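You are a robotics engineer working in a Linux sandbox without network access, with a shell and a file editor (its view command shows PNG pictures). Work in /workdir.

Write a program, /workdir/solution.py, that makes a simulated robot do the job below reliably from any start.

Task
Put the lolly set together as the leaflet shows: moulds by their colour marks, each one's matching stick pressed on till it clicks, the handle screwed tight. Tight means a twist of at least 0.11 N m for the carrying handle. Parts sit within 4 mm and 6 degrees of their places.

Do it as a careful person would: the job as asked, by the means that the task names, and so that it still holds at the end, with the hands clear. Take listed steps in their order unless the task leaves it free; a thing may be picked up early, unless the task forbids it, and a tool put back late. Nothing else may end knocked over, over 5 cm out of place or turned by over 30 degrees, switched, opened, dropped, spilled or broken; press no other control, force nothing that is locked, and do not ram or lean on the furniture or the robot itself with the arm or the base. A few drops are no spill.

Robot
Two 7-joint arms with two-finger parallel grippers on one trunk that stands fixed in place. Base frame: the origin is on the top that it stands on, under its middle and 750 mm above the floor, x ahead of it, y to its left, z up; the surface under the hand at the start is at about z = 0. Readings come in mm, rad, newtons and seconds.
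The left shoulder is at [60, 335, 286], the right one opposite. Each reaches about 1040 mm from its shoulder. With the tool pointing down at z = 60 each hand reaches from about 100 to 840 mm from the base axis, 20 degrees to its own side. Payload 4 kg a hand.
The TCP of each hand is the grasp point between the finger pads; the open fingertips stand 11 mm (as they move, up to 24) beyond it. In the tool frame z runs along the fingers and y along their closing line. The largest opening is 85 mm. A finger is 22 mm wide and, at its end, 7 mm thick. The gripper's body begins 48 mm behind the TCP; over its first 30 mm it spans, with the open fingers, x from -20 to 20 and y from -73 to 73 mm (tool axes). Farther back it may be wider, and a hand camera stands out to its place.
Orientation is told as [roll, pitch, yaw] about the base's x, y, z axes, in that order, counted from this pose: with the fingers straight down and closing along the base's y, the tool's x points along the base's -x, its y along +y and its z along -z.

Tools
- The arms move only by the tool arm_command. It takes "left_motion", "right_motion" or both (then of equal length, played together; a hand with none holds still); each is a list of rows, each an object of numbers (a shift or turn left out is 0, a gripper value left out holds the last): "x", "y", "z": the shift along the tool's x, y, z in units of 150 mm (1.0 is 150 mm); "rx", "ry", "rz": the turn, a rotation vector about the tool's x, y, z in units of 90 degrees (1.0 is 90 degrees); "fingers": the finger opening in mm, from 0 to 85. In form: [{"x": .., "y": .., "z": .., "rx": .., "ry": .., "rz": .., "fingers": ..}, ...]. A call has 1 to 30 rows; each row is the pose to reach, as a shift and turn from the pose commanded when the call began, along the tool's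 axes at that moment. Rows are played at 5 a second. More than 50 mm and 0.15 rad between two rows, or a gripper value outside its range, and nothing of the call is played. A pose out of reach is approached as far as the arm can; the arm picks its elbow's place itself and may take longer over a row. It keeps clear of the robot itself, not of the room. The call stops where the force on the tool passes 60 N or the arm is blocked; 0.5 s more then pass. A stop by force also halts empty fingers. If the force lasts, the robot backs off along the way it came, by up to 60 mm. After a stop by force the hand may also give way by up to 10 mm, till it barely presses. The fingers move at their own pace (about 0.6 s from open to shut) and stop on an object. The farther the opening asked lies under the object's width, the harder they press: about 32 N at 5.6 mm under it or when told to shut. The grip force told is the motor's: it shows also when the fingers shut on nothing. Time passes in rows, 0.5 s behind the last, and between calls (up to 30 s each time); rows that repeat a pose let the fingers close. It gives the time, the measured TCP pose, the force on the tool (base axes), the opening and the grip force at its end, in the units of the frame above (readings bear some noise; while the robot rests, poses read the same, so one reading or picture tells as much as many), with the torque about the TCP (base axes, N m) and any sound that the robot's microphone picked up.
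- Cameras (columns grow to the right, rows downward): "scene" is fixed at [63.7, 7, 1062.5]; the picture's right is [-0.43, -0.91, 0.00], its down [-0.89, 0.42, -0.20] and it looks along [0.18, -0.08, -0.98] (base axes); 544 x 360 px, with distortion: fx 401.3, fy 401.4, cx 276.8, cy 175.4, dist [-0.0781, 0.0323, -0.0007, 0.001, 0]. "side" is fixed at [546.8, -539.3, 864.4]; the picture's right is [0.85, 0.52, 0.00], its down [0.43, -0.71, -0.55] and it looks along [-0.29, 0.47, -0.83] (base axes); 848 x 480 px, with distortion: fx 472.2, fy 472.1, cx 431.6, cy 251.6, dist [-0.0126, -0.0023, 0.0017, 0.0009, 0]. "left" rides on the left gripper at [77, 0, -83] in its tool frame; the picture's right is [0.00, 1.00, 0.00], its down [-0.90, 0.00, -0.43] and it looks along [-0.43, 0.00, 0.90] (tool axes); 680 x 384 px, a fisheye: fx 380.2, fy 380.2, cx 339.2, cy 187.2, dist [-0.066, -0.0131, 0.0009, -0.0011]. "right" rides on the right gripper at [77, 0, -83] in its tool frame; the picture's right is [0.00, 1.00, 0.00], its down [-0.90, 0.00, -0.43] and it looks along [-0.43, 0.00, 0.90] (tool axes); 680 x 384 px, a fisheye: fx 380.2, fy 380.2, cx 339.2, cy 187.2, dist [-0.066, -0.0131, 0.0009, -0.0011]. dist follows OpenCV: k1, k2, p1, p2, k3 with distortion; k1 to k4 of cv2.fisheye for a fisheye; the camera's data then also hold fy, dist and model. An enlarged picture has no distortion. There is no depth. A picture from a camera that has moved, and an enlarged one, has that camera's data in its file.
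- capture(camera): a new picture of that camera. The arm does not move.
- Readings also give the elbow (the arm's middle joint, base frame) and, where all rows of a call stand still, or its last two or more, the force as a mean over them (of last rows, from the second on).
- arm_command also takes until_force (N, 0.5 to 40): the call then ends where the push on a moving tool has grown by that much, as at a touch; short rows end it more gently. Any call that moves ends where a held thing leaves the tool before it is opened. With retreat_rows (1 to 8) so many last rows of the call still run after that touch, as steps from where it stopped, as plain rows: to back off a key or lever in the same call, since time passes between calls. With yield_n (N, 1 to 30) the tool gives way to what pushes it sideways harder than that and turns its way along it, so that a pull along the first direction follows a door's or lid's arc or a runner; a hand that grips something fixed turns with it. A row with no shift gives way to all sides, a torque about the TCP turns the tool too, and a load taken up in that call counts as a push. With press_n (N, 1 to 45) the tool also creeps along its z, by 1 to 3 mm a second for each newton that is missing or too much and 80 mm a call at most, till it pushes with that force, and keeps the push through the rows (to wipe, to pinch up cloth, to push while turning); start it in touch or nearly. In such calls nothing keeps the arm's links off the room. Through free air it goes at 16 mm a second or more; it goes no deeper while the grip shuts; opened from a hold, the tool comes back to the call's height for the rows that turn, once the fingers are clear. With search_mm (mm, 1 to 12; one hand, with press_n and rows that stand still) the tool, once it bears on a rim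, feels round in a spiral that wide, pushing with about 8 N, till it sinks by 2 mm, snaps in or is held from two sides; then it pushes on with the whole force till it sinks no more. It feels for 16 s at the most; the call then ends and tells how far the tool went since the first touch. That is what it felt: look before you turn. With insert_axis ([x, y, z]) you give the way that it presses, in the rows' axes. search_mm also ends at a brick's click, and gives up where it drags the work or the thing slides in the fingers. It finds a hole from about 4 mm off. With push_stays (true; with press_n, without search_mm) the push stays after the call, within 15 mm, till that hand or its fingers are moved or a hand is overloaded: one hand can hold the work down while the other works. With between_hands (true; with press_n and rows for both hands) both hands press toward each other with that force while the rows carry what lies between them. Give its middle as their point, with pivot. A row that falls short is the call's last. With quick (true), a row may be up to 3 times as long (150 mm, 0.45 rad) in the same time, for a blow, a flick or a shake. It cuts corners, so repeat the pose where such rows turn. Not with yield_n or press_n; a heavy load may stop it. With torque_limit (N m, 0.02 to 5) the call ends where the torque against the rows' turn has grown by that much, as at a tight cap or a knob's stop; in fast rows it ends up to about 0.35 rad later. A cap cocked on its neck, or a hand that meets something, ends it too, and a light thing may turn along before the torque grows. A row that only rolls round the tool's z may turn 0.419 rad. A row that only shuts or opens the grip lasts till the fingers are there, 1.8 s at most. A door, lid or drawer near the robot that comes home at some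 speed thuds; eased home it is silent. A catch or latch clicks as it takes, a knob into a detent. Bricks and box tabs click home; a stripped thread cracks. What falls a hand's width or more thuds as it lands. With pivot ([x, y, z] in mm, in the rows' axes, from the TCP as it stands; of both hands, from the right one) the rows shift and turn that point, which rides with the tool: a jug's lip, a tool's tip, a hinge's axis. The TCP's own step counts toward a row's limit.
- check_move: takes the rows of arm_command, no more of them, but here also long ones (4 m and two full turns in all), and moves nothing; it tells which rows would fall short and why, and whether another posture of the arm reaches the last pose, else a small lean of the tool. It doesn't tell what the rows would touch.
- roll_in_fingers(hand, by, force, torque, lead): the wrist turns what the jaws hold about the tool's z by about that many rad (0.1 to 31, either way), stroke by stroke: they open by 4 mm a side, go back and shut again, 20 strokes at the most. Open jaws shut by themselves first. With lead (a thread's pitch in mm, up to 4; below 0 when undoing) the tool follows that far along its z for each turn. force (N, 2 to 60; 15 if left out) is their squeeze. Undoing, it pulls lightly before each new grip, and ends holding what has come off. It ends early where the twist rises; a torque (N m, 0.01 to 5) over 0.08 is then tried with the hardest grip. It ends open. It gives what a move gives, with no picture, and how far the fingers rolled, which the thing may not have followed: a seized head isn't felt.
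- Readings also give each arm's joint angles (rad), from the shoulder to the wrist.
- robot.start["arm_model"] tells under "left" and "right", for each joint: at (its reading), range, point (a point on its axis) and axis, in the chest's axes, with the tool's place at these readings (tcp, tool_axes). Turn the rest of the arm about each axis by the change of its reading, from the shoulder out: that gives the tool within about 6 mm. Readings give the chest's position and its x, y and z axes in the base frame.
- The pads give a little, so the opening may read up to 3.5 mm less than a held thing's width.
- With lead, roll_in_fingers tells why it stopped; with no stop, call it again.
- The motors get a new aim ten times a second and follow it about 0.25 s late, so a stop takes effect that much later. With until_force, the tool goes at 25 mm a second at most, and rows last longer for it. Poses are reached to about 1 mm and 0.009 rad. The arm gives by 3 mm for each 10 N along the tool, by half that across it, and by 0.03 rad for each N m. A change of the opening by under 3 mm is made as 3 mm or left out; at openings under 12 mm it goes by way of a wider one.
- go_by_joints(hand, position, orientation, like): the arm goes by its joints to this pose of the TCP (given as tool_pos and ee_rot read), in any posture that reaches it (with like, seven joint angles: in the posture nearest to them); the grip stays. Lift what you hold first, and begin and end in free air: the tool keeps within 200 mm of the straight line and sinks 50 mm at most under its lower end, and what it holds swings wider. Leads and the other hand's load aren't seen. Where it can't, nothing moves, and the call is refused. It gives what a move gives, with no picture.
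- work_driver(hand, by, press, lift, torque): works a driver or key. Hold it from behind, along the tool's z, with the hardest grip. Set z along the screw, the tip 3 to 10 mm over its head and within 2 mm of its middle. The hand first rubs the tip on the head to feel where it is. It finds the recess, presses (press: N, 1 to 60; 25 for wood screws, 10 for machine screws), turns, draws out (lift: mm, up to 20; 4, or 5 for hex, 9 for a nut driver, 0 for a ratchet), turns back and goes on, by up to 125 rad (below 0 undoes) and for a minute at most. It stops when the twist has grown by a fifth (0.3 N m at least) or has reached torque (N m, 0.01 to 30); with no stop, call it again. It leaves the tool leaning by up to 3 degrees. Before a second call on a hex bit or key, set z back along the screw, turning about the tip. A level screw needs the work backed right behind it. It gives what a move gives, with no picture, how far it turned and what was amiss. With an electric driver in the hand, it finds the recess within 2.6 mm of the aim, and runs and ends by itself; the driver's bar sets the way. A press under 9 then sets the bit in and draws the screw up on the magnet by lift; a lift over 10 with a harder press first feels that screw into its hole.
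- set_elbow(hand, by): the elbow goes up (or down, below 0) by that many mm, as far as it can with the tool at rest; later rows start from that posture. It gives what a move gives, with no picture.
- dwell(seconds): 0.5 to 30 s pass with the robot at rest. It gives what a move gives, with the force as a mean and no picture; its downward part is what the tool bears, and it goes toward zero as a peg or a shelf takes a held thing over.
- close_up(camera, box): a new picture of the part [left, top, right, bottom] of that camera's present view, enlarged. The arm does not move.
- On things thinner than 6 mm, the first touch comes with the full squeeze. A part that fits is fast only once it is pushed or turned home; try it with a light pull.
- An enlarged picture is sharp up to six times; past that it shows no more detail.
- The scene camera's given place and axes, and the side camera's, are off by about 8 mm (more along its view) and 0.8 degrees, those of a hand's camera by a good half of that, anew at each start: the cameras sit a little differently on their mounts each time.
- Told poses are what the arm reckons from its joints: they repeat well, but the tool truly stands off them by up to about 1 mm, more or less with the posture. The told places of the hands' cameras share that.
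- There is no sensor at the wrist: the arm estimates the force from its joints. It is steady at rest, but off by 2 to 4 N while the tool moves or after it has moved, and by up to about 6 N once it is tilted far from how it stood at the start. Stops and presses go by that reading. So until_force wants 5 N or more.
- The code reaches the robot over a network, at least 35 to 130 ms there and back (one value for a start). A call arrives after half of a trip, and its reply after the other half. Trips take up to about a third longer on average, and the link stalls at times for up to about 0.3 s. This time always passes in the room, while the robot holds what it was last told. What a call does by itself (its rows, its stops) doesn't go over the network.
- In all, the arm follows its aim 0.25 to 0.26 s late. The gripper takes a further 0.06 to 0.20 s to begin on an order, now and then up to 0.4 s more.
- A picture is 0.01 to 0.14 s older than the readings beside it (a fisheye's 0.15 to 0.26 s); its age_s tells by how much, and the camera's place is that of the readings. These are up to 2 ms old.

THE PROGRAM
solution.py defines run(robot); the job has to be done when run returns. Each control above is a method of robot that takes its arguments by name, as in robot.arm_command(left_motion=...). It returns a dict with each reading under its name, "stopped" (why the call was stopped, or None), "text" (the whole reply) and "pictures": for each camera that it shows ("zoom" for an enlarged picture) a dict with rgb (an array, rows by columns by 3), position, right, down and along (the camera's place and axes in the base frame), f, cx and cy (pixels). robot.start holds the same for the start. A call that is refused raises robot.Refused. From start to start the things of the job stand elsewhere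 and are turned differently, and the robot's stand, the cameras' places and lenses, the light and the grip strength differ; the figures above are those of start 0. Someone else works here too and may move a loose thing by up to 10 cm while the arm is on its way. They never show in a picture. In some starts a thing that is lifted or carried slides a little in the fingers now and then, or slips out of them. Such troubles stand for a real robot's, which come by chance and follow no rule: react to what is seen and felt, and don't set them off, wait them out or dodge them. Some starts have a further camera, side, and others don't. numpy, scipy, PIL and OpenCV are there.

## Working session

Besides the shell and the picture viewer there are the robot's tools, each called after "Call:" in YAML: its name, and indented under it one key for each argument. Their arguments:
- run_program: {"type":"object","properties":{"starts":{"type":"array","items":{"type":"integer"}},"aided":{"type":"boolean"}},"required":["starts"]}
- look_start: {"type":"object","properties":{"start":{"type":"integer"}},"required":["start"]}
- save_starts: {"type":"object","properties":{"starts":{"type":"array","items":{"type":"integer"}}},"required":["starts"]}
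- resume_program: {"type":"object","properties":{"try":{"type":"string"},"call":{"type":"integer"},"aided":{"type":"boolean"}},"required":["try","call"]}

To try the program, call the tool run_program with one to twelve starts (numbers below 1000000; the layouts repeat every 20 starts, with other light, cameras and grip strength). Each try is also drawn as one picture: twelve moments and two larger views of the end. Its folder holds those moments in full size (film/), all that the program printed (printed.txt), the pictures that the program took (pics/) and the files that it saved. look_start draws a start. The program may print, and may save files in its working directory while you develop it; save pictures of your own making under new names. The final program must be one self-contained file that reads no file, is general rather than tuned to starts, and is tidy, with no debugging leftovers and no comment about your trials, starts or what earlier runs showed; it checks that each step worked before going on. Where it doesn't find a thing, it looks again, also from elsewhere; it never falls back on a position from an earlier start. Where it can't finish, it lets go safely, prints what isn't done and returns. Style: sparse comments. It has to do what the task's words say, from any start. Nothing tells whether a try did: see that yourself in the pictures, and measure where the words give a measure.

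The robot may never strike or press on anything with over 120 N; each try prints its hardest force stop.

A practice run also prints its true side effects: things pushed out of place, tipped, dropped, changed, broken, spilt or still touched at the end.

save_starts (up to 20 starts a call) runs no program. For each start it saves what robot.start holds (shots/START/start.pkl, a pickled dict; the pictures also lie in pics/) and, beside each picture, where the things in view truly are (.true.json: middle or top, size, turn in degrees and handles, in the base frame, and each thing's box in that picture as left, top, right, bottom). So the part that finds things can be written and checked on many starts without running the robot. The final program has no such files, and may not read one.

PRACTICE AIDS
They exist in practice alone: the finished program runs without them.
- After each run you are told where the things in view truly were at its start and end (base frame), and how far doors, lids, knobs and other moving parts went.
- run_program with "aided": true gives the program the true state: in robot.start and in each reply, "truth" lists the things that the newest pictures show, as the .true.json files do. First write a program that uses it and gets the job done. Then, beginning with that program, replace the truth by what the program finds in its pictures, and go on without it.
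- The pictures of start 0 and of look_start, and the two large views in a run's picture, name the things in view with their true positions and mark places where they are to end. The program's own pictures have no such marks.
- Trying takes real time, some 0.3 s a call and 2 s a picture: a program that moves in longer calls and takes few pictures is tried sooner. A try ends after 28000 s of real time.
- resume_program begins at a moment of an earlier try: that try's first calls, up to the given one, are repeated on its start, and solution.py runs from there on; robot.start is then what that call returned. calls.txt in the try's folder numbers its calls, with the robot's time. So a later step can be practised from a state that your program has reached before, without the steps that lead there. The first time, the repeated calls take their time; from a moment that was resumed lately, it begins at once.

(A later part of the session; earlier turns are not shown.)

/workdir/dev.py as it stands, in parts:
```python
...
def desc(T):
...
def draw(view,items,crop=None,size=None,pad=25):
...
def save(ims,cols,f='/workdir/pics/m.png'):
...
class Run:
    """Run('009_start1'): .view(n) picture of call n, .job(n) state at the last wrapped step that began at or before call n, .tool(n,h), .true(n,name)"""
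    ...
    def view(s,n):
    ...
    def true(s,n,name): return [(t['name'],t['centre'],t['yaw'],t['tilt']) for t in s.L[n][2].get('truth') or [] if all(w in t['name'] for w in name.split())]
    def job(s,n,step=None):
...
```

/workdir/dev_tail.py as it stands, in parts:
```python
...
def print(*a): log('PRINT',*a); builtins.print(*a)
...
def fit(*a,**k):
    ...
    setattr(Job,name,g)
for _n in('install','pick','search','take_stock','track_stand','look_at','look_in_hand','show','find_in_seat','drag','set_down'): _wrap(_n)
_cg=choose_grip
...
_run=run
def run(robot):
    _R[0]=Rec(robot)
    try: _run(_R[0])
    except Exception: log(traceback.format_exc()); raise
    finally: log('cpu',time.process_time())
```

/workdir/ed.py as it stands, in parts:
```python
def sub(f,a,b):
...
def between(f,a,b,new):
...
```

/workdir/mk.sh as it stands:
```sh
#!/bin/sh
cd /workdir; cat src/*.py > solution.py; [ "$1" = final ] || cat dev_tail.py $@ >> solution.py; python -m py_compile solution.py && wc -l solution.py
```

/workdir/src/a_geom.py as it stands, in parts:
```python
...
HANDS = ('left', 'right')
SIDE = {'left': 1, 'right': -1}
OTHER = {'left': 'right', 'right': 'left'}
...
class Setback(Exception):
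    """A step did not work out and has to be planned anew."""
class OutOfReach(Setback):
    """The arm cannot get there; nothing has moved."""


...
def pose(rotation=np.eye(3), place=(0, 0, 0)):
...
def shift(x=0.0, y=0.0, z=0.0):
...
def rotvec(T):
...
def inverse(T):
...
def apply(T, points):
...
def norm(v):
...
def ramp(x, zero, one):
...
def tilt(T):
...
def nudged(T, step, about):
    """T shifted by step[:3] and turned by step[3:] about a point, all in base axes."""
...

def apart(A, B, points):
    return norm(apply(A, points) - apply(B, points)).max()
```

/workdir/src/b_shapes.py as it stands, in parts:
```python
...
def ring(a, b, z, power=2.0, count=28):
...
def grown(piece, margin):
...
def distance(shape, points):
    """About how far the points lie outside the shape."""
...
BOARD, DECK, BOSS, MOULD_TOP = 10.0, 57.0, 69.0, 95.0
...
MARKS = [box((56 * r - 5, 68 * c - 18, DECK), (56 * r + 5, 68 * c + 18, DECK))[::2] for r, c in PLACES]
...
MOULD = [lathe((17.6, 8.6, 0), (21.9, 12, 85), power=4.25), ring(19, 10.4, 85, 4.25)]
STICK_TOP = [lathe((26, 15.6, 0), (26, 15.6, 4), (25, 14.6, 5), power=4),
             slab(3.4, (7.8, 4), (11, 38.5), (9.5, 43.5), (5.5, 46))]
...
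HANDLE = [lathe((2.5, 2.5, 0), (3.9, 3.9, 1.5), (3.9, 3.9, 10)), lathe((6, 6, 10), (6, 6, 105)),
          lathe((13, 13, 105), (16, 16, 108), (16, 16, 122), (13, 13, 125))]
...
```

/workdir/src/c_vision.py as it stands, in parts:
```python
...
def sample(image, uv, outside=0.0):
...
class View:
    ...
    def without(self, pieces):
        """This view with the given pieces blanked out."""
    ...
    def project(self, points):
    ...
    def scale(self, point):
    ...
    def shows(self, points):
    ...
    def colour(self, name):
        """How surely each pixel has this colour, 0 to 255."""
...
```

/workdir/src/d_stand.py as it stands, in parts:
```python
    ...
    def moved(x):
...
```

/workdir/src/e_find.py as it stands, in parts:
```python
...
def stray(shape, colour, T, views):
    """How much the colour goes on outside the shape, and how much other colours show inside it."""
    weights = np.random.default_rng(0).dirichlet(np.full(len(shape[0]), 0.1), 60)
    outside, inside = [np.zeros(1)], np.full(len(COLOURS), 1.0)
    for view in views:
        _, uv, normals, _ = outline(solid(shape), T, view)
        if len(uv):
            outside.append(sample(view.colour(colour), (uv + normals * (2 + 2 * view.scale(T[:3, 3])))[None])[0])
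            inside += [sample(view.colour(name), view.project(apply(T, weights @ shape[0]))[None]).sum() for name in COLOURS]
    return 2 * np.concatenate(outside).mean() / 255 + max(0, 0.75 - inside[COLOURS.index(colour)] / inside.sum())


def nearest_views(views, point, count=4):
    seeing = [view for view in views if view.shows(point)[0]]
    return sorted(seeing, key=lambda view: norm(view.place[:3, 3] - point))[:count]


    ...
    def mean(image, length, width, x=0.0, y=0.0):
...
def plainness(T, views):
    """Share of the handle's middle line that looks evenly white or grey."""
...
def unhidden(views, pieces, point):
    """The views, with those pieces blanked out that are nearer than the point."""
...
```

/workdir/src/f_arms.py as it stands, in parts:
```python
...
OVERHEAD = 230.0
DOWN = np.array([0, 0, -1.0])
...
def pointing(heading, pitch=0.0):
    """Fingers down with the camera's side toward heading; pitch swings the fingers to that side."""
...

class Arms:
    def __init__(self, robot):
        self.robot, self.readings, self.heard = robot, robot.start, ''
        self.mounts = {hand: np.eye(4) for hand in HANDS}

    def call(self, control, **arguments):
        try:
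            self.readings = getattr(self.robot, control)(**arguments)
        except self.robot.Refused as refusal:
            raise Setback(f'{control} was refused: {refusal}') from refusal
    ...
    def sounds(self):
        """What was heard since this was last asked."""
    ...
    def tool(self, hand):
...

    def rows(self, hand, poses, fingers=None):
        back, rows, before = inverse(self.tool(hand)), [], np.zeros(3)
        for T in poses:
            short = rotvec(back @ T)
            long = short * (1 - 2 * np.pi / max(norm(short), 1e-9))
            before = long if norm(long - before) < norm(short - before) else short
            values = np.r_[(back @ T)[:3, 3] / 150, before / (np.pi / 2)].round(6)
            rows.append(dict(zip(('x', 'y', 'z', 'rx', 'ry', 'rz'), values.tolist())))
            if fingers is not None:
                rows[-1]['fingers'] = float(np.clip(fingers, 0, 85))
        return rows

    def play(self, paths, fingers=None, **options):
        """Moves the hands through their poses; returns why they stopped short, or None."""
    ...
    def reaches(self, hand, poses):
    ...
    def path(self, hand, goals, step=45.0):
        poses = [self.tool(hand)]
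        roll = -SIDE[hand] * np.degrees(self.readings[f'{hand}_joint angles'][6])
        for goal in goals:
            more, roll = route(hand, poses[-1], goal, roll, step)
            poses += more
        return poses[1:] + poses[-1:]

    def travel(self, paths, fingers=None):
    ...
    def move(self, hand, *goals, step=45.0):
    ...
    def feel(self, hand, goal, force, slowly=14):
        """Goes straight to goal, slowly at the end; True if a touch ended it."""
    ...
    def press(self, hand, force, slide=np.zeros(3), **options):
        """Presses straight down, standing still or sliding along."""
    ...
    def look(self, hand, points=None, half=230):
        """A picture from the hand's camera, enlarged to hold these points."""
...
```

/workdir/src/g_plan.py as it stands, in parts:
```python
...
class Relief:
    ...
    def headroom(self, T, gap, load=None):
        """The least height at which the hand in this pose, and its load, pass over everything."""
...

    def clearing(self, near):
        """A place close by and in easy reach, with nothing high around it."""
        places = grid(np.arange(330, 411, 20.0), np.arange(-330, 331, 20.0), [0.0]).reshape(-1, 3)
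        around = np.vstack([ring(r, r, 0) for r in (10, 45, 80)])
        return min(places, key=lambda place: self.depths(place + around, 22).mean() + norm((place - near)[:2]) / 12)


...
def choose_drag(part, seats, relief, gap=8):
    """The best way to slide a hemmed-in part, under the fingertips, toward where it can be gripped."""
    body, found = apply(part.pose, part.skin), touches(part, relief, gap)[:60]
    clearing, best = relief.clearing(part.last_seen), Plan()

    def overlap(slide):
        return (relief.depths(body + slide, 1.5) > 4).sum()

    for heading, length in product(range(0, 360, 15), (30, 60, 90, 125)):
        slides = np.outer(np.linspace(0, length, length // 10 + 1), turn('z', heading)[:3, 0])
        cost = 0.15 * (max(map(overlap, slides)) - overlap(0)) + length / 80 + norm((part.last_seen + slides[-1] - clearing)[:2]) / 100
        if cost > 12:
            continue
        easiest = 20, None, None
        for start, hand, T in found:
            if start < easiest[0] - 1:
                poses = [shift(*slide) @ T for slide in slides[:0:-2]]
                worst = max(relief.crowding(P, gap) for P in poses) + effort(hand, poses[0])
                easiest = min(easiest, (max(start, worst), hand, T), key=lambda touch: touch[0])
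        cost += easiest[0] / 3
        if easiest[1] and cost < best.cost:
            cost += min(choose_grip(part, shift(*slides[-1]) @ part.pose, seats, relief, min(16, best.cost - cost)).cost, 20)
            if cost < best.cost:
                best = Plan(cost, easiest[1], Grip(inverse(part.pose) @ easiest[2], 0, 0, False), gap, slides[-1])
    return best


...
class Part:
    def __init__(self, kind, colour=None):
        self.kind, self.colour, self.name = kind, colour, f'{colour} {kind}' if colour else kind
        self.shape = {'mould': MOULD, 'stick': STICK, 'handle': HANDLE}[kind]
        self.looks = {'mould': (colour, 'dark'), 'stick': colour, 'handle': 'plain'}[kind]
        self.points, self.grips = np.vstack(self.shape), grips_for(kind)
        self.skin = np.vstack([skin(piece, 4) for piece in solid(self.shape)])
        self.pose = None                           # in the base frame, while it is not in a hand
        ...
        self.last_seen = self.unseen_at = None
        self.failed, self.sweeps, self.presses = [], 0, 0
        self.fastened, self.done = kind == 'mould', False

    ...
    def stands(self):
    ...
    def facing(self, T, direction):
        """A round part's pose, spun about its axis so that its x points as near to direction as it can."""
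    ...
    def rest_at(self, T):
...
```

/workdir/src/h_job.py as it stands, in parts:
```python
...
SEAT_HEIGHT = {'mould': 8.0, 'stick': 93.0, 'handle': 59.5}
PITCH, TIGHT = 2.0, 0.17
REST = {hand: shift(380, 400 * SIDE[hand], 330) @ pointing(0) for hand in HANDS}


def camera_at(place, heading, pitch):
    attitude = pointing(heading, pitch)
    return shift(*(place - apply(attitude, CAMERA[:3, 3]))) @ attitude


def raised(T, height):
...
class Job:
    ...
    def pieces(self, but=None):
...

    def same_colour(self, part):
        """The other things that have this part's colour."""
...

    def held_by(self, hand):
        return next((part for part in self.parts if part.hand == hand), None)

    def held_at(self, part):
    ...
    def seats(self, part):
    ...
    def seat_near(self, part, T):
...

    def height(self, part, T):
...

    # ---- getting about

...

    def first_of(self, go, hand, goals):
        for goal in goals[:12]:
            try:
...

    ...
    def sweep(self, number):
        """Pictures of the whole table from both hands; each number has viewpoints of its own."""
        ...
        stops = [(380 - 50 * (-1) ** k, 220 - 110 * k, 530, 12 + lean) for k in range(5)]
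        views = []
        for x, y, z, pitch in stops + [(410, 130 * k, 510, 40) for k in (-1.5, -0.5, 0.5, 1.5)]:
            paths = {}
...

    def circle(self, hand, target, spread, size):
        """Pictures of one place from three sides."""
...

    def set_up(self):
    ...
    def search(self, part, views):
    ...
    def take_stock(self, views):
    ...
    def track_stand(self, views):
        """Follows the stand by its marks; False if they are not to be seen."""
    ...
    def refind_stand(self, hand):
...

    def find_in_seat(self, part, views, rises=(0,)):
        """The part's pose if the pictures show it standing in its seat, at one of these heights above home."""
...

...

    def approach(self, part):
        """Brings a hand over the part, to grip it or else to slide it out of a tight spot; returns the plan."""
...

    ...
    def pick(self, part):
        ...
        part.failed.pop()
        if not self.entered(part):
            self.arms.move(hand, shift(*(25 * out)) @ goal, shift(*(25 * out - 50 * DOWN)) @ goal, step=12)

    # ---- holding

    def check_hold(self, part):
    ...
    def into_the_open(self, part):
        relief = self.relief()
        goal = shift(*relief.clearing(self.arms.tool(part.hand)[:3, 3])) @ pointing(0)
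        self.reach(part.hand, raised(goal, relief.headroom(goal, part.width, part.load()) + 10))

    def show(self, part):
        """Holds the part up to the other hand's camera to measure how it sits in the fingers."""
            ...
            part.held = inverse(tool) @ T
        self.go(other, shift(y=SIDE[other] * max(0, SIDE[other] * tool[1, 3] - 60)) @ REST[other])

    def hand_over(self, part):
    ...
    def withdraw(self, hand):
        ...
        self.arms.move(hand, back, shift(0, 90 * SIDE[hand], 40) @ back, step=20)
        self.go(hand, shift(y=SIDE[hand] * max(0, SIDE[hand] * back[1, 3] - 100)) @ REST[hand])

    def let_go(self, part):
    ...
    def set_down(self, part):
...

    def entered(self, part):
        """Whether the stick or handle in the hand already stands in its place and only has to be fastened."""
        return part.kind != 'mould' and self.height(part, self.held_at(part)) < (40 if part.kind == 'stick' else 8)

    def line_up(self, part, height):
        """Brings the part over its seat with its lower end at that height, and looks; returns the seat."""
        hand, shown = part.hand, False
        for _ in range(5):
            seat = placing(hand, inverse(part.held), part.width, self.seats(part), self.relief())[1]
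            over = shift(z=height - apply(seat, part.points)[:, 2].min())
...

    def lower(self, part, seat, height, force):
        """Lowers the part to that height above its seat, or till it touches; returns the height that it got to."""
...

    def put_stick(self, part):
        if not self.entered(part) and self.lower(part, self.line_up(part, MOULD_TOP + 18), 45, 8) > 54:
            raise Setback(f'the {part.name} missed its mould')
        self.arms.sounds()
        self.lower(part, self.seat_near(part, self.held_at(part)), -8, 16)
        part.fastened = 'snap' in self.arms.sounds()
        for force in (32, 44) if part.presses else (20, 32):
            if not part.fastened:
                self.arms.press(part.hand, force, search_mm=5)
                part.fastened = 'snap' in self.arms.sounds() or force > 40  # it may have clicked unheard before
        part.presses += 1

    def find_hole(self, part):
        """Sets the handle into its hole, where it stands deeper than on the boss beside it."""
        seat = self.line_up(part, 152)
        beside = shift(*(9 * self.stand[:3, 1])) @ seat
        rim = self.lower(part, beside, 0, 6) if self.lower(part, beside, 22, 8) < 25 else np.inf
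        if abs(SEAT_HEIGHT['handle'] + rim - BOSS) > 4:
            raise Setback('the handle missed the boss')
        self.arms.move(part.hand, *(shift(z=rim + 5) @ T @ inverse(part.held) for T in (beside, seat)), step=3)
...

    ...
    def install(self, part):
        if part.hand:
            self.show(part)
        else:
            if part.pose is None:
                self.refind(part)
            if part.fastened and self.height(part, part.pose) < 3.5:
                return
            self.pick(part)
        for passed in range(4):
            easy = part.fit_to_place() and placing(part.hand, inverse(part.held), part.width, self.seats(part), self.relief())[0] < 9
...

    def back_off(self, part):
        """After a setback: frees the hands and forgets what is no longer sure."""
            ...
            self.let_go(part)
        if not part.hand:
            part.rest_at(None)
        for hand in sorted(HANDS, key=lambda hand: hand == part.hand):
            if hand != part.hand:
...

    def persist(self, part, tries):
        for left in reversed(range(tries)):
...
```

Call:
run_program:
  starts: [0]
  aided: true

```text
start 0: the program ran to its end; ended at 282 s after 36 calls; force stops 0; side effects: none; picture: runs/018_start0/film.png
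truly, at the start (base frame, mm): lolly stand middle [295.0, -62.0, 35.0], turned -90.0 degrees; red lolly mould middle [316.0, -367.0, 53.0], turned -89.0 degrees; orange lolly mould middle [395.0, -423.0, 53.0], turned -33.0 degrees; yellow lolly mould middle [385.0, 278.0, 53.0], turned -163.0 degrees; green lolly mould middle [374.0, 150.0, 53.0], turned 96.0 degrees; blue lolly mould middle [299.0, -210.0, 37.0], turned 1.0 degrees; purple lolly mould middle [321.0, 255.0, 53.0], turned -89.0 degrees; red lolly stick middle [229.0, 181.0, 75.0], turned -89.0 degrees; orange lolly stick middle [228.0, 253.0, 75.0], turned -89.0 degrees; yellow lolly stick middle [223.0, -369.0, 75.0], turned -89.0 degrees; green lolly stick middle [224.0, -441.0, 75.0], turned -89.0 degrees; blue lolly stick middle [227.0, 325.0, 75.0], turned -89.0 degrees; purple lolly stick middle [222.0, -297.0, 75.0], turned -89.0 degrees; carrying handle middle [428.0, -192.0, 15.0], turned 91.0 degrees; lid middle [550.0, 240.0, 201.0], turned -78.0 degrees; almond drink carton middle [550.0, 240.0, 102.0], turned -78.0 degrees
truly, at the end (base frame, mm): lolly stand middle [295.0, -62.0, 35.0], turned -90.0 degrees; red lolly mould middle [316.0, -367.0, 53.0], turned -89.0 degrees; orange lolly mould middle [395.0, -423.0, 53.0], turned -33.0 degrees; yellow lolly mould middle [385.0, 278.0, 53.0], turned -163.0 degrees; green lolly mould middle [374.0, 150.0, 53.0], turned 96.0 degrees; blue lolly mould middle [299.0, -210.0, 37.0], turned 1.0 degrees; purple lolly mould middle [321.0, 255.0, 53.0], turned -89.0 degrees; red lolly stick middle [229.0, 181.0, 75.0], turned -89.0 degrees; orange lolly stick middle [228.0, 253.0, 75.0], turned -89.0 degrees; yellow lolly stick middle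 [223.0, -369.0, 75.0], turned -89.0 degrees; green lolly stick middle [224.0, -441.0, 75.0], turned -89.0 degrees; blue lolly stick middle [227.0, 325.0, 75.0], turned -89.0 degrees; purple lolly stick middle [222.0, -297.0, 75.0], turned -89.0 degrees; carrying handle middle [428.0, -192.0, 15.0], turned 91.0 degrees; green napkin middle [335.0, 507.0, 18.0], its own corners [[223.0, 555.0, 4.0], [274.0, 483.0, 1.0], [376.0, 508.0, 1.0], [333.0, 621.0, 2.0]], 22% lying open; mug middle [535.0, 535.0, 48.0], turned 60.0 degrees
```

```bash
cd /workdir && grep GJ runs/018_start0/log.txt | sed 's/  */ /g' | head -40
```

```text
GJ left [ 2.59 -0.05 2.8 1.74 0. 1.36 0.21] -> [ 0.56 0.04 0.82 1.76 -0.03 1.36 0.27] dt 7.7 None err 0.5
GJ left [-0.21 0.05 0. 1.74 0. 1.36 0.21] -> [-0.13 0.04 0.09 1.74 -0.01 1.35 0.23] dt 2.7 None err 0.6
GJ left [ 2. -0.9 1.1 1.8 0.7 1.7 -0.8] -> [ 1.87 -0.8 1.13 1.76 0.72 1.74 -0.74] dt 6.0 None err 0.7
GJ left [-0.21 0.05 0. 1.74 0. 1.36 0.21] -> [-0.03 0.04 0.19 1.74 -0. 1.36 0.23] dt 6.0 None err 0.5
GJ left [-2.61 -0.05 -2.4 1.74 0. 1.36 0.21] -> [-2.56 -0.11 -2.19 1.71 -0.09 1.37 0.39] dt 7.1 None err 0.6
GJ left [-0.21 0.05 0. 1.74 0. 1.36 0.21] -> [-0.24 0.05 -0.01 1.74 -0. 1.36 0.22] dt 6.6 None err 0.4
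GJ left [ 2.29 -0.05 2.5 1.74 -3. -1.36 -2.79] -> [ 1.62 -0.09 1.78 1.77 -3.05 -1.35 -2.99] dt 16.7 None err 0.7
GJ left (np.float64(-0.21237346907137128), np.float64(0.047455288293180575), 0, np.float64(1.736480691865246), 0, np.float64(1.3576566734313664), np.float64(0.21237346907137128)) go_by_joints was refused: it found no way there; nothing moved
GJ right [ 2.59 -0.05 2.8 1.74 0. 1.36 0.21] -> [ 2.21 -0.04 2.47 1.75 0.03 1.36 0.24] dt 3.0 None err 0.7
GJ right [-0.21 0.05 0. 1.74 0. 1.36 0.21] -> [ 1.89 -0.04 2.11 1.76 0.04 1.35 0.22] dt 6.9 None err 0.7
GJ right [ 2. -0.9 1.1 1.8 0.7 1.7 -0.8] -> [ 1.87 -0.8 1.13 1.76 0.72 1.74 -0.74] dt 3.5 None err 0.5
GJ right [-0.21 0.05 0. 1.74 0. 1.36 0.21] -> [-0.21 0.05 0.01 1.74 -0. 1.36 0.23] dt 6.0 None err 0.9
GJ right [-2.61 -0.05 -2.4 1.74 0. 1.36 0.21] -> [-2.52 -0.11 -2.14 1.72 -0.1 1.37 0.4 ] dt 6.6 None err 0.9
GJ right [-0.21 0.05 0. 1.74 0. 1.36 0.21] -> [-0.27 0.05 -0.05 1.74 0. 1.35 0.22] dt 6.7 None err 0.9
GJ right [ 2.29 -0.05 2.5 1.74 -3. -1.36 -2.79] -> [ 1.63 -0.1 1.78 1.76 -3.04 -1.36 -3.01] dt 14.7 None err 0.6
GJ right [-0.21 0.05 0. 1.74 0. 1.36 0.21] -> [-0.06 0.04 0.17 1.74 -0.01 1.36 0.23] dt 19.1 None err 0.6
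GJ left [ 2.18 -0.2 2.8 1.56 0. 1.38 0.62] -> [ 2.06 -0.22 2.63 1.57 0.11 1.38 0.56] dt 11.4 None err 0.9
GJ left [-0.62 0.2 0. 1.56 0. 1.38 0.62] -> [-0.59 0.2 0.04 1.56 -0.01 1.38 0.63] dt 7.5 None err 0.8
GJ left [ 2. -0.9 1.1 1.8 0.7 1.7 -0.8] -> [ 1.7 -1. 1.11 1.58 0.94 1.95 -0.4 ] dt 6.6 None err 0.7
GJ left [-0.62 0.2 0. 1.56 0. 1.38 0.62] -> [-0.58 0.2 0.05 1.56 -0.01 1.38 0.64] dt 6.6 None err 0.5
GJ left [-3.02 -0.2 -2.4 1.56 0. 1.38 0.62] -> [-3.03 -0.36 -2.03 1.53 -0.32 1.45 1.02] dt 6.8 None err 0.7
GJ left [-0.62 0.2 0. 1.56 0. 1.38 0.62] -> [-0.66 0.2 -0.04 1.55 0. 1.38 0.62] dt 6.8 None err 0.8
GJ left [ 1.88 -0.2 2.5 1.56 -3. -1.38 -2.38] -> [ 1.85 -0.25 2.34 1.57 -2.96 -1.39 -2.67] dt 14.1 None err 0.5
GJ left [-0.62 0.2 0. 1.56 0. 1.38 0.62] -> [-0.58 0.2 0.07 1.55 -0.02 1.38 0.64] dt 15.5 None err 0.7
GJ right [ 2.18 -0.2 2.8 1.56 0. 1.38 0.62] -> [ 2.05 -0.21 2.62 1.57 0.1 1.38 0.57] dt 6.9 None err 0.5
GJ right [-0.62 0.2 0. 1.56 0. 1.38 0.62] -> [-0.59 0.2 0.04 1.56 -0.01 1.38 0.63] dt 7.5 None err 0.9
GJ right [ 2. -0.9 1.1 1.8 0.7 1.7 -0.8] -> [ 1.7 -1. 1.11 1.58 0.94 1.94 -0.4 ] dt 6.6 None err 1.0
GJ right [-0.62 0.2 0. 1.56 0. 1.38 0.62] -> [-0.6 0.2 0.03 1.55 -0. 1.38 0.63] dt 6.6 None err 0.9
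GJ right [-3.02 -0.2 -2.4 1.56 0. 1.38 0.62] -> [-3.02 -0.36 -2.02 1.53 -0.32 1.45 1.02] dt 6.8 None err 1.0
GJ right [-0.62 0.2 0. 1.56 0. 1.38 0.62] -> [-0.65 0.2 -0.02 1.56 0. 1.38 0.62] dt 6.8 None err 0.5
GJ right [ 1.88 -0.2 2.5 1.56 -3. -1.38 -2.38] -> [ 1.86 -0.25 2.36 1.58 -2.96 -1.39 -2.66] dt 16.5 None err 0.7
GJ right [-0.62 0.2 0. 1.56 0. 1.38 0.62] -> [-0.61 0.21 0.02 1.55 -0.01 1.39 0.64] dt 17.6 None err 0.9
```

```bash
cd /workdir && cp -r src bak/src_ctx4 && cat > t17.py <<'E'
from dev import *
for run in sys.argv[1:]:
    R=Run(run); G={'left':[],'right':[]}
    for n in list(R.pic)[:120]:
        rgb=np.array(Image.open(R.pic[n]).convert('RGB')).astype('f4'); some=rgb[::4,::4].reshape(-1,3)
        grey=some[(np.ptp(some,axis=1)<0.25*some.max(1))&(some.max(1)>80)&(some.max(1)<245)]
        G[R.L[n][1]['camera']].append(np.r_[np.median(grey/grey.mean(1,keepdims=True),axis=0) if len(grey)>500 else [np.nan]*3,len(grey)/len(some),n])
    for h,g in G.items():
        g=np.array(g); np.set_printoptions(precision=3); print(run,h,len(g),'none',np.isnan(g[:,0]).sum(),'med',np.nanmedian(g[:,:3],0),'min',np.nanmin(g[:,:3],0),'max',np.nanmax(g[:,:3],0))
R=Run('016_start10')
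for n,pts in ((122,[(0.55,0.45),(0.15,0.7),(0.5,0.05),(0.3,0.4),(0.6,0.95)]),(115,[(0.585,0.62),(0.8,0.45),(0.49,0.65)])):
    v=R.view(n); hsv=cv2.cvtColor(cv2.blur(v.rgb,(7,7))/255,cv2.COLOR_RGB2HSV); H,W=hsv.shape[:2]
    print(n,[hsv[int(y*H),int(x*W)].round(2) for x,y in pts])
E
python t17.py 016_start10 016_start12 016_start14 016_start16 013_start5 013_start8
```

```text
016_start10 left 39 none 0 med [1.    0.991 1.01 ] min [0.996 0.989 0.993] max [1.012 0.994 1.015]
016_start10 right 81 none 3 med [1.029 0.988 0.985] min [1.025 0.981 0.96 ] max [1.047 0.994 0.989]
016_start12 left 70 none 0 med [1.045 0.978 0.977] min [1.028 0.976 0.953] max [1.064 0.984 0.996]
016_start12 right 50 none 0 med [0.995 0.988 1.018] min [0.99  0.982 0.998] max [1.013 0.992 1.024]
016_start14 left 55 none 0 med [0.991 0.992 1.017] min [0.975 0.989 1.002] max [1.    0.998 1.036]
016_start14 right 65 none 0 med [0.962 0.987 1.052] min [0.956 0.984 1.026] max [0.98  0.991 1.059]
016_start16 left 41 none 0 med [1.041 0.986 0.975] min [1.014 0.981 0.907] max [1.104 0.99  0.997]
016_start16 right 79 none 0 med [1.062 0.982 0.956] min [1.034 0.975 0.903] max [1.113 0.987 0.982]
013_start5 left 47 none 0 med [0.996 0.986 1.02 ] min [0.985 0.984 0.994] max [1.019 0.991 1.032]
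013_start5 right 41 none 0 med [0.98  0.992 1.029] min [0.969 0.987 1.004] max [0.998 0.995 1.043]
013_start8 left 54 none 0 med [1.013 0.982 1.005] min [0.981 0.974 0.978] max [1.035 0.987 1.041]
013_start8 right 44 none 0 med [1.02  0.988 0.993] min [0.982 0.98  0.976] max [1.035 0.991 1.038]
122 [array([24.04,  0.73,  0.59], dtype=float32), array([32.85,  0.43,  0.42], dtype=float32), array([31.03,  0.41,  0.4 ], dtype=float32), array([30.83,  0.48,  0.27], dtype=float32), array([29.27,  0.54,  0.35], dtype=float32)]
115 [array([26.49,  0.76,  0.61], dtype=float32), array([36.39,  0.37,  0.59], dtype=float32), array([35.85,  0.41,  0.44], dtype=float32)]
```

```bash
cd /workdir && cat > t18.py <<'E'
from dev import *
R=Run('016_start10'); j=R.job(121); p=j.by['orange mould']; print(desc(p.pose))
view=R.view(122).without(j.same_colour(p)); views=unhidden([view],j.pieces(p),p.last_seen); trust=(15,15,2,5,5,20)
T=fit(p.shape,p.looks,p.pose,views,reach=7,trust=trust)[0]; T,s=fit(p.shape,p.looks,T,views,reach=2,trust=trust); print(desc(T),s,stray(p.shape,p.colour,T,views))
v=views[0]; a=draw(v,[(p.shape,T)]); b=np.dstack([v.colour('orange'),v.colour('red'),v.clear*90]); save([cv2.resize(x,(500,500)) for x in (a,b)],2)
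E
python t18.py
```

```text
[ 326.3 -382.8   19.5] yaw -102.8 tilt 89.3
[ 327.2 -383.1   19.5] yaw -103.0 tilt 88.0 0.7558139534883721 0.3621523027815778
```

View /workdir/pics/m.png

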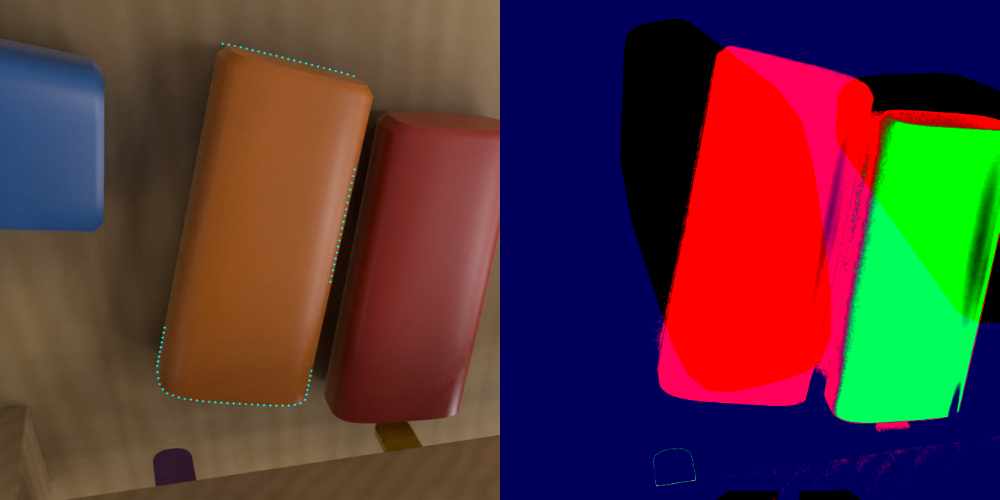

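```bash
cd /workdir && cat ed.py && cat > e1.py <<'E'
from ed import *
sub('a_geom','"""The arm cannot get there; nothing has moved."""','"""The arm cannot get there."""')
sub('a_geom','''def apart(A, B, points):''','''def nearer_hand(point):
    return 'left' if point[1] > 0 else 'right'


def apart(A, B, points):''')
sub('e_find','''            outside.append(sample(view.colour(colour), (uv + normals * (2 + 2 * view.scale(T[:3, 3])))[None])[0])
''','''            beside = (uv + normals * (2 + 2 * view.scale(T[:3, 3])))[None]
            outside.append((sample(view.colour(colour), beside) * (sample(view.rgb, beside).max(2) > 45))[0])
''')
sub('f_arms','''class Arms:
''','''REST = {hand: shift(380, 400 * SIDE[hand], 330) @ pointing(0) for hand in HANDS}
ASIDE = {hand: shift(380, 560 * SIDE[hand], 330) @ pointing(0) for hand in HANDS}
JOINTS_ASIDE = [-0.62, 0.2, 0.0, 1.56, 0.0, 1.38, 0.62]  # elbow up, all joints far from their ends


class Arms:
''')
sub('f_arms','''    def rows(self, hand, poses, fingers=None):''','''    def joints(self, hand):
        return np.array(self.readings[f'{hand}_joint angles'])

    def wound_up(self, hand):
        return abs(self.joints(hand)[2]) > 1.6 or self.joints(hand)[5] < 0

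    def swing_aside(self, hand):
        if abs(self.joints(hand) - JOINTS_ASIDE).max() > 0.6:
            self.call('go_by_joints', hand=hand, position=ASIDE[hand][:3, 3].tolist(), orientation=[0, 0, np.pi], like=JOINTS_ASIDE)

    def rows(self, hand, poses, fingers=None):''')
sub('f_arms',"np.degrees(self.readings[f'{hand}_joint angles'][6])","np.degrees(self.joints(hand)[6])")
sub('g_plan','''    def clearing(self, near):''','''    def clearing(self, hand, near):''')
sub('g_plan','''np.arange(-330, 331, 20.0), [0.0])''','''SIDE[hand] * np.arange(-110, 331, 20.0), [0.0])''')
sub('g_plan','relief.clearing(part.last_seen)','relief.clearing(nearer_hand(part.last_seen), part.last_seen)')
sub('g_plan','self.failed, self.sweeps, self.presses = [], 0, 0','self.failed, self.setbacks, self.sweeps, self.presses = [], 0, 0, 0')
sub('h_job','''REST = {hand: shift(380, 400 * SIDE[hand], 330) @ pointing(0) for hand in HANDS}
''','''PATIENCE = 15
''')
between('h_job','    def same_colour(self, part):','    def held_by(','''    def twin(self, part):
        """The mould for a stick, and the stick for a mould."""
        return next(other for other in self.parts if other is not part and other.colour == part.colour)

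    def same_colour(self, part):
        """The other things that have this part's colour."""
        if not part.colour:
            return []
        return [apply(self.stand, MARKS[self.colours.index(part.colour)])] + self.twin(part).pieces()

''')
between('h_job','    # ---- getting about','    def first_of(','''    def seated(self, part, T):
        if T is None:
            return False
        seat = self.seat_near(part, T)
        off = inverse(seat) @ part.facing(T, seat[:3, 0])
        return apart(T, seat, np.vstack(part.top).mean(0)) < 3 and np.degrees(norm(rotvec(off))) < 4.5

    # ---- getting about

    def way(self, hand, goal, fingers=None, then=()):
        """Stops on a way to above goal, no higher than is needed to pass over things; None if the arm cannot go it."""
        here, relief, part = self.arms.tool(hand), self.relief(), self.held_by(hand)
        gap, load = max(self.arms.gap(hand), fingers or 0), part.load() if part else None
        for detour in ([], [shift(x=380 - T[0, 3]) @ T for T in (here, goal)]):
            height = max(relief.headroom(T, gap, load) for T in self.arms.path(hand, detour + [goal], step=20))
            stops = [raised(T, height) for T in [here] + detour + [goal]]
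            if self.arms.reaches(hand, self.arms.path(hand, stops + [goal, *then])):
                return stops
        return None

    def unwind(self, hand):
        """Takes the arm out to its own side and into its plain posture; its joints drift toward their ends as it works."""
        stops = self.way(hand, ASIDE[hand]) or [raised(self.arms.tool(hand), ASIDE[hand][2, 3])]
        self.arms.play({hand: self.arms.path(hand, stops, step=30)})
        if self.arms.tool(hand)[2, 3] > OVERHEAD:
            self.arms.swing_aside(hand)

    def go(self, hand, goal, fingers=None, then=()):
        """Takes the hand to goal, from where it has to reach the poses in then."""
        loaded = self.held_by(hand) is not None
        stops = None if self.arms.wound_up(hand) and not loaded else self.way(hand, goal, fingers, then)
        if stops is None and abs(self.arms.joints(hand) - JOINTS_ASIDE).max() > 0.6:
            self.unwind(hand)
            stops = self.way(hand, goal, fingers, then)
        if stops is None:
            raise OutOfReach(f'the {hand} arm cannot get there')
        self.arms.travel({hand: self.arms.path(hand, stops, step=30 if loaded else 45)}, fingers)
        if stops[-1][2, 3] > goal[2, 3] + 1 and self.arms.feel(hand, goal, 10, slowly=0):
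            raise Setback('the hand met something on its way down')

    def park(self, hand, clear_of):
        rest = shift(y=SIDE[hand] * np.clip(SIDE[hand] * clear_of[1, 3] - 60, 0, 330)) @ REST[hand]
        if SIDE[hand] * (rest[1, 3] - self.arms.tool(hand)[1, 3]) > 25 or self.arms.tool(hand)[2, 3] < 280:
            self.go(hand, rest)

    def reach(self, hand, goal, fingers=None, then=()):
        self.park(OTHER[hand], goal)
        self.go(hand, goal, fingers, then)

''')
between('h_job','''        views = []
        for x, y, z, pitch in stops''','    def circle(','''        stops += [(410, 130 * k, 510, 40) for k in (-1.5, -0.5, 0.5, 1.5)]
        for hand in sorted(HANDS, key=lambda hand: SIDE[hand] * self.arms.tool(hand)[1, 3]):
            self.unwind(hand)
        views = []
        for x, y, z, pitch in stops:
            goals = {hand: camera_at(np.array([x, y + 280 * SIDE[hand], z]) + offset, 0, pitch) for hand in HANDS}
            self.arms.travel({hand: self.arms.path(hand, [goal]) for hand, goal in goals.items()}, 85)
            views += [self.arms.look(hand) for hand in HANDS]
        return views

''')
between('h_job','    def find_in_seat(','    def approach(','''    def find_in_seat(self, part, views, anyhow=False):
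        """The part's pose if the pictures show it in its seat; with anyhow, also if it stands high or askew there."""
        seat, top = self.seats(part)[0], np.vstack(part.top)
        guesses = [seat]
        if anyhow:
            guesses += [shift(z=rise) @ seat for rise in range(5, 36, 5)]
            guesses += [nudged(seat, np.r_[0, 0, 2, lean * seat[:3, axis]], np.r_[seat[:2, 3], DECK])
                        for axis in (0, 1) for lean in (-0.22, -0.11, 0.11, 0.22)]
        trust = (1.5, 1.5, 0.5, 0.5, 0.5, 2) if len(views) == 1 else (3, 3, 4, 2, 2, 3)
        views = [view.without(self.same_colour(part)) for view in views]
        best = 0.5, None
        for guess in guesses:
            T, share = fit(part.top, 'dark' if part.kind == 'mould' else part.looks, guess, views, 3, trust)
            if part.kind != 'stick':
                share *= rim_colour(part.colour, T, views) if part.colour else plainness(T, views)
            if apart(T, guess, top) < 3 + len(views) and share > best[0]:
                best = share + 0.02, T
        return best[1]

    def refit(self, part, views):
        """A loose part's pose as these views show it; None if it is not where it was."""
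        shape = STICK_TOP if part.kind == 'stick' and part.stands() else part.shape
        trust = (15, 15, 3, 0.01, 0.01, 20) if part.stands() else (15, 15, 2, 5, 5, 20)
        hidden = self.same_colour(part)
        if part.kind == 'mould' and self.height(part, part.pose) < 30:
            hidden.append(apply(part.pose, grown(MOULD[0] * (1, 1, 0.5), 4)))
        views = unhidden([view.without(hidden) for view in views], self.pieces(part), part.last_seen)
        T = fit(shape, part.looks, part.pose, views, reach=4 if part.kind == 'handle' else 7, trust=trust)[0]
        T, share = fit(shape, part.looks, T, views, reach=2, trust=trust)
        share = share * plainness(T, views) if part.kind == 'handle' else share - stray(shape, part.colour, T, views)
        return T if share > 0.45 else None

    def refind(self, part):
        part.rest_at(None)
        found, upset = None, False
        if part.last_seen is not None:
            views = self.circle(nearer_hand(part.last_seen), np.r_[part.last_seen[:2], 40], 70, 170)
            self.track_stand(views)
            part.rest_at(self.find_in_seat(part, views, anyhow=True))
            if part.pose is None:
                self.search(part, views)
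            around = [other for other in self.parts if other is not part and other.pose is not None and not other.done
                      and len(nearest_views(views, other.last_seen)) > 1]
            found, upset = part.pose, any(self.refit(other, views) is None for other in around)
        if found is None or upset:
            part.last_seen, part.sweeps = None, part.sweeps + 1
            views = self.sweep(part.sweeps)
            self.track_stand(nearest_views(views, self.stand[:3, 3]))
            self.take_stock(views)
            if found is not None:
                part.rest_at(found)
            elif part.pose is None:
                self.search(part, views)
        if part.pose is None:
            raise Setback(f'the {part.name} was not found')

    def inspect(self):
        """Looks the stand over; what has come out of its place has to be put in again."""
        loose = [piece for part in self.parts if not part.done for piece in part.pieces()]

        def covered(part):
            middle = apply(part.pose, np.vstack(part.top).mean(0))
            return part.kind == 'mould' and self.twin(part).fastened or loose and distance(loose, middle) < 25

        placed = [part for part in self.parts if part.done and not covered(part)]
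        if not placed:
            return
        hand = nearer_hand(self.stand[:3, 3])
        views = self.circle(hand, apply(self.stand, (0, 0, MOULD_TOP)), 90, 125)
        if not self.track_stand(views):
            self.refind_stand(hand)
        for part in placed:
            if not self.seated(part, self.find_in_seat(part, views)):
                part.done, part.last_seen = False, part.pose[:3, 3]
                part.setbacks += 1
                self.refind(part)
                part.done = self.seated(part, part.pose)

    # ---- picking up

    def look_at(self, hand, part):
        """Corrects a loose part's pose from close by; returns how far off it was."""
        shape = STICK_TOP if part.kind == 'stick' and part.stands() else part.shape
        T = self.refit(part, [self.arms.look(hand, apply(part.pose, np.vstack(shape)))])
        if T is not None:
            off = apart(T, part.pose, part.points)
            part.rest_at(T)
            return off
        if part.unseen_at is not None and norm(part.unseen_at - part.last_seen) < 6:
            return 0.0  # found in the same place again, so it is only hidden from here
        part.unseen_at = part.last_seen
        raise Setback(f'the {part.name} is no longer where it was')

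''')
sub('h_job','''        if not self.entered(part):
            self.arms.move(hand, shift(*(25 * out)) @ goal, shift(*(25 * out - 50 * DOWN)) @ goal, step=12)
''','''        if not self.entered(part):
            T = self.held_at(part)
            lift = 45 * T[:3, 2] if part.kind == 'stick' and tilt(T) < 45 else 25 * out
            self.arms.move(hand, shift(*lift) @ goal, shift(*lift[:2], 75) @ goal, step=12)
''')
sub('h_job','relief.clearing(self.arms.tool(part.hand)[:3, 3])','relief.clearing(part.hand, self.arms.tool(part.hand)[:3, 3])')
sub('h_job','''        self.go(other, shift(y=SIDE[other] * max(0, SIDE[other] * tool[1, 3] - 60)) @ REST[other])
''','''        self.park(other, tool)
''')
sub('h_job','''        self.go(hand, shift(y=SIDE[hand] * max(0, SIDE[hand] * back[1, 3] - 100)) @ REST[hand])
''','''        self.park(hand, self.arms.tool(OTHER[hand]))
''')
between('h_job','    def entered(','    def line_up(','''    def entered(self, part):
        """Whether the stick or handle in the hand already stands in its place and only has to be fastened."""
        T = self.held_at(part)
        if part.kind == 'stick':
            x, y, z = apply(inverse(self.seats(part)[0]) @ T, (0, 0, -50))
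            return abs(x) < 19 and abs(y) < 10.5 and z < -10 and tilt(T) < 45
        return part.kind == 'handle' and self.height(part, T) < 8

''')
between('h_job','    def put_stick(','    def find_hole(','''    def put_stick(self, part):
        if self.entered(part):
            T = self.held_at(part)
            seat = self.seat_near(part, T)
            self.arms.move(part.hand, raised(seat, T[2, 3] + 4 + tilt(T) / 2) @ inverse(part.held), step=3)
        else:
            seat = self.line_up(part, MOULD_TOP + 18)
            if self.lower(part, seat, 45, 8) > 54:
                raise Setback(f'the {part.name} missed its mould')
        self.arms.sounds()
        feel_round = {'search_mm': 5} if self.lower(part, seat, -8, 16) > 2 else {}
        part.fastened = 'snap' in self.arms.sounds()
        for force in (32, 44) if part.presses else (20, 32):
            if not part.fastened:
                self.arms.press(part.hand, force, **feel_round)
                part.fastened = 'snap' in self.arms.sounds() or force > 40  # it may have clicked unheard before
        part.presses += 1

''')
sub('h_job','''        if part.hand:
            self.show(part)
        else:
            if part.pose is None:
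                self.refind(part)
            if part.fastened and self.height(part, part.pose) < 3.5:
                return
            self.pick(part)
''','''        if part.hand:
            self.show(part)
        elif part.fastened and self.seated(part, part.pose):
            return
        else:
            self.pick(part)
''')
sub('h_job','''        if not part.hand:
            part.rest_at(None)
        for hand in sorted''','''        if not part.hand and not part.done:
            part.rest_at(None)
        for hand in sorted''')
between('h_job','    def persist(','def run(robot):','''    def recover(self, part):
        part.setbacks += 1
        for _ in range(2):
            try:
                self.back_off(part)
                if part.hand and (part.setbacks % 3 == 0 or part.setbacks >= PATIENCE):
                    self.set_down(part)
                return
            except Setback as setback:
                print(setback)
        if part.hand and part.setbacks >= PATIENCE:
            self.let_go(part)

    def next_part(self):
        """The leaflet's next part; one that keeps failing lets the others of its kind go first."""
        waiting = [part for part in self.parts if not part.done and part.setbacks < PATIENCE
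                   and (part.kind != 'stick' or self.twin(part).done)]
        return min(waiting, key=lambda part: (not part.hand, list(SEAT_HEIGHT).index(part.kind), part.setbacks // 6), default=None)

    def work(self):
        self.set_up()
        while part := self.next_part():
            try:
                lost = part.pose is None and not part.hand
                if lost:
                    self.refind(part)
                else:
                    self.install(part)
                    part.pose, part.done = self.seats(part)[0], True
                if lost or all(other.done for other in self.parts if other.kind == part.kind):
                    self.inspect()
            except Setback as setback:
                print(setback)
                self.recover(part)
        for hand in HANDS:
            self.reach(hand, REST[hand], 85)


''')
sub('g_plan','''        self.looks = {''','''        self.top = {'mould': MOULD[1:], 'stick': STICK_TOP, 'handle': HANDLE[1:]}[kind]  # what shows once it is in place
        self.looks = {''')
sub('e_find','''def nearest_views(''','''def rim_colour(colour, T, views):
    """1 if a mould's rim shows its colour, 0 if there is nothing of it."""
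    rim = apply(T, ring(20.5, 11.2, 85, 4.25))
    seen = [sample(cv2.dilate(view.colour(colour), None), view.project(rim)[None])[0][view.shows(rim)] for view in views]
    return ramp(np.concatenate([[0], *seen]).mean(), 50, 130)


def nearest_views(''')
E
python e1.py && sed -i "s/for _n in('install','pick',/for _n in('install','inspect','pick',/" dev_tail.py && ./mk.sh x_chaos.py && python - <<'E'
import json,glob
H={}
for f in glob.glob('/workdir/shots/*/pics/*.true.json'):
    d=json.load(open(f)); L=d if isinstance(d,list) else d.get('things') or list(d.values())[0]
    for t in L:
        if 'size' in t and 'centre' in t: H[t['name']]=max(H.get(t['name'],(0,)),(t['centre'][2]+t['size'][2]/2,t['centre']))
print(sorted(H.items(),key=lambda k:-k[1][0])[:8])
E
```

```text
def sub(f,a,b):
    f='/workdir/src/'+f; s=open(f).read(); assert s.count(a)==1,(f,a,s.count(a)); open(f,'w').write(s.replace(a,b))
def between(f,a,b,new):
    f='/workdir/src/'+f; s=open(f).read(); i=s.index(a); j=s.index(b,i) if b else len(s); open(f,'w').write(s[:i]+new+s[j:])Traceback (most recent call last):
  File "/workdir/e1.py", line 2, in <module>
    sub('a_geom','"""The arm cannot get there; nothing has moved."""','"""The arm cannot get there."""')
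    ~~~^^^^^^^^^^^^^^^^^^^^^^^^^^^^^^^^^^^^^^^^^^^^^^^^^^^^^^^^^^^^^^^^^^^^^^^^^^^^^^^^^^^^^^^^^^^^^^^^^
  File "/workdir/ed.py", line 2, in sub
    f='/workdir/src/'+f; s=open(f).read(); assert s.count(a)==1,(f,a,s.count(a)); open(f,'w').write(s.replace(a,b))
                           ~~~~^^^
FileNotFoundError: [Errno 2] No such file or directory: '/workdir/src/a_geom'
```

```bash
cd /workdir && sed -i "s#f='/workdir/src/'+f;#f='/workdir/src/'+f.replace('.py','')+'.py';#" ed.py && python e1.py && sed -i "s/for _n in('install','pick',/for _n in('install','inspect','pick',/" dev_tail.py && ./mk.sh x_chaos.py && f=$(find shots -name '*.true.json' | head -1) && echo $f && head -c 500 $f; python - <<'E'
import json,glob
H={}
for f in glob.glob('/workdir/shots/**/*.true.json',recursive=True):
    d=json.load(open(f)); L=d if isinstance(d,list) else d.get('things') or list(d.values())[0]
    for t in L:
        if 'size' in t and 'centre' in t: H[t['name']]=max(H.get(t['name'],(0,)),(t['centre'][2]+t['size'][2]/2,t['centre']))
print(sorted(H.items(),key=lambda k:-k[1][0])[:8])
E
```

```text
1824 solution.py
shots/3/pics/000_side.true.json
{"time_s": 0.0, "things": [{"name": "lolly stand", "centre": [288.0, 19.0, 35.0], "size": [226.0, 130.0, 69.0], "yaw": -90.0, "tilt": 0, "foot_top_z": [0.0, 69.0], "box": [403, 256, 452, 306]}, {"name": "red lolly mould", "centre": [313.0, -319.0, 53.0], "size": [44.0, 24.0, 85.0], "yaw": -89.0, "tilt": 0, "foot_top_z": [10.0, 95.0], "box": [467, 223, 478, 247]}, {"name": "orange lolly mould", "centre": [383.0, -358.0, 53.0], "size": [44.0, 24.0, 85.0], "yaw": -46.0, "tilt": 0, "foot_top_z": [10[('lolly leaflet', (265.5, [580.0, 0.0, 133.0])), ('lid', (206.5, [550.0, 390.0, 201.0])), ('almond drink carton', (203.5, [550.0, 390.0, 102.0])),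 ('red lolly stick', (128.0, [241.0, 248.0, 75.0])), ('orange lolly stick', (128.0, [232.0, 225.0, 75.0])), ('yellow lolly stick', (128.0, [223.0, -326.0, 75.0])), ('green lolly stick', (128.0, [225.0, -401.0, 75.0])), ('blue lolly stick', (128.0, [239.0, 490.0, 75.0]))]
```

```bash
cd /workdir && wc -l src/*.py | tail -1 && grep -c 'def nearer_hand' solution.py && cat > t19.py <<'E'
from dev import *
def test(run,n,ns):
    R=Run(run); j=R.job(n); views=[R.view(k) for k in ns]; print(run,'stand',j.track_stand(views))
    for p in j.parts:
        if p.kind=='handle' and not p.done: continue
        T=j.find_in_seat(p,views); A=j.find_in_seat(p,views,True) if not j.seated(p,T) else T
        if p.done and not (p.kind=='mould' and j.twin(p).done) or A is not None and not p.done: print(' ',p.name,p.done,j.seated(p,T),None if A is None else desc(A),[t[1:] for k in ns for t in R.true(k,p.name)][:1])
if __name__=='__main__':
    test('016_start10',132,(126,129,132)); test('016_start16',711,(705,708,711))
    R=Run('016_start12'); print([k for k in R.pic if 376<k<420])
E
python t19.py; ./lg 016_start12 '^#377 ' 60 | grep -v '^#' | cut -c1-120 | head
```

```text
 1728 total
1
016_start10 stand True
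  yellow mould True True [ 319.2 -162.7    7.1] yaw 81.0 tilt 0.3 [([320.0, -163.0, 51.0], 81.0, 0)]
016_start16 stand True
  yellow stick True False [ 259.9 -174.    92.2] yaw 104.4 tilt 0.7 [([261.0, -173.0, 86.0], 106.0, 0)]
  orange stick True True [ 251.3 -105.9   92.3] yaw 96.3 tilt 0.4 [([252.0, -105.0, 86.0], -84.0, 0)]
  red stick True True [242.7 -39.   92. ] yaw 97.6 tilt 0.1 [([243.0, -38.0, 86.0], -83.0, 0)]
  purple stick True True [ 196.3 -181.3   91.9] yaw 98.0 tilt 0.4 [([197.0, -180.0, 86.0], -81.0, 0)]
  blue stick True True [ 188.1 -115.1   91.7] yaw 96.7 tilt 0.1 [([189.0, -114.0, 86.0], 97.0, 0)]
  green stick True True [179.4 -46.3  92. ] yaw 97.1 tilt 0.6 [([180.0, -46.0, 86.0], -83.0, 0)]
[378, 379, 387, 388, 393, 394, 405, 408, 411, 417]
 look_in_hand True q0.93 [298.4 78.6 165. ] yaw 106.2 tilt 0.3 d[0.5 0.4 0.6] r[-0.2 -0.3 0.1] TRUE [298, 79, 166] yaw -
 track_stand True q0.72 [287.1 5.2 -0. ] yaw 16.1 tilt 0 TRUE [287, 5, 35] yaw -74 tilt 0 
PRINT the red stick missed its mould
== red stick
 show q0.96 [385. 130. 171.7] yaw 179.4 tilt 8.4 d[ 0. -0.4 -0.9] r[0.1 0.3 0. ] TRUE [385, 130, 171] yaw 0 tilt 9 
 look_in_hand True q0.91 [298.5 79.4 165.1] yaw 106.3 tilt 0.7 d[0.2 0.3 0.5] r[-0.1 -0.4 0.1] TRUE [298, 80, 165] yaw -
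 track_stand True q0.77 [287.2 5. -0. ] yaw 16.1 tilt 0 TRUE [287, 5, 35] yaw -74 tilt 0 
PRINT the red stick missed its mould
 set_down q0.77 None TRUE [299, 80, 165] yaw -73 tilt 1 
== red stick
```

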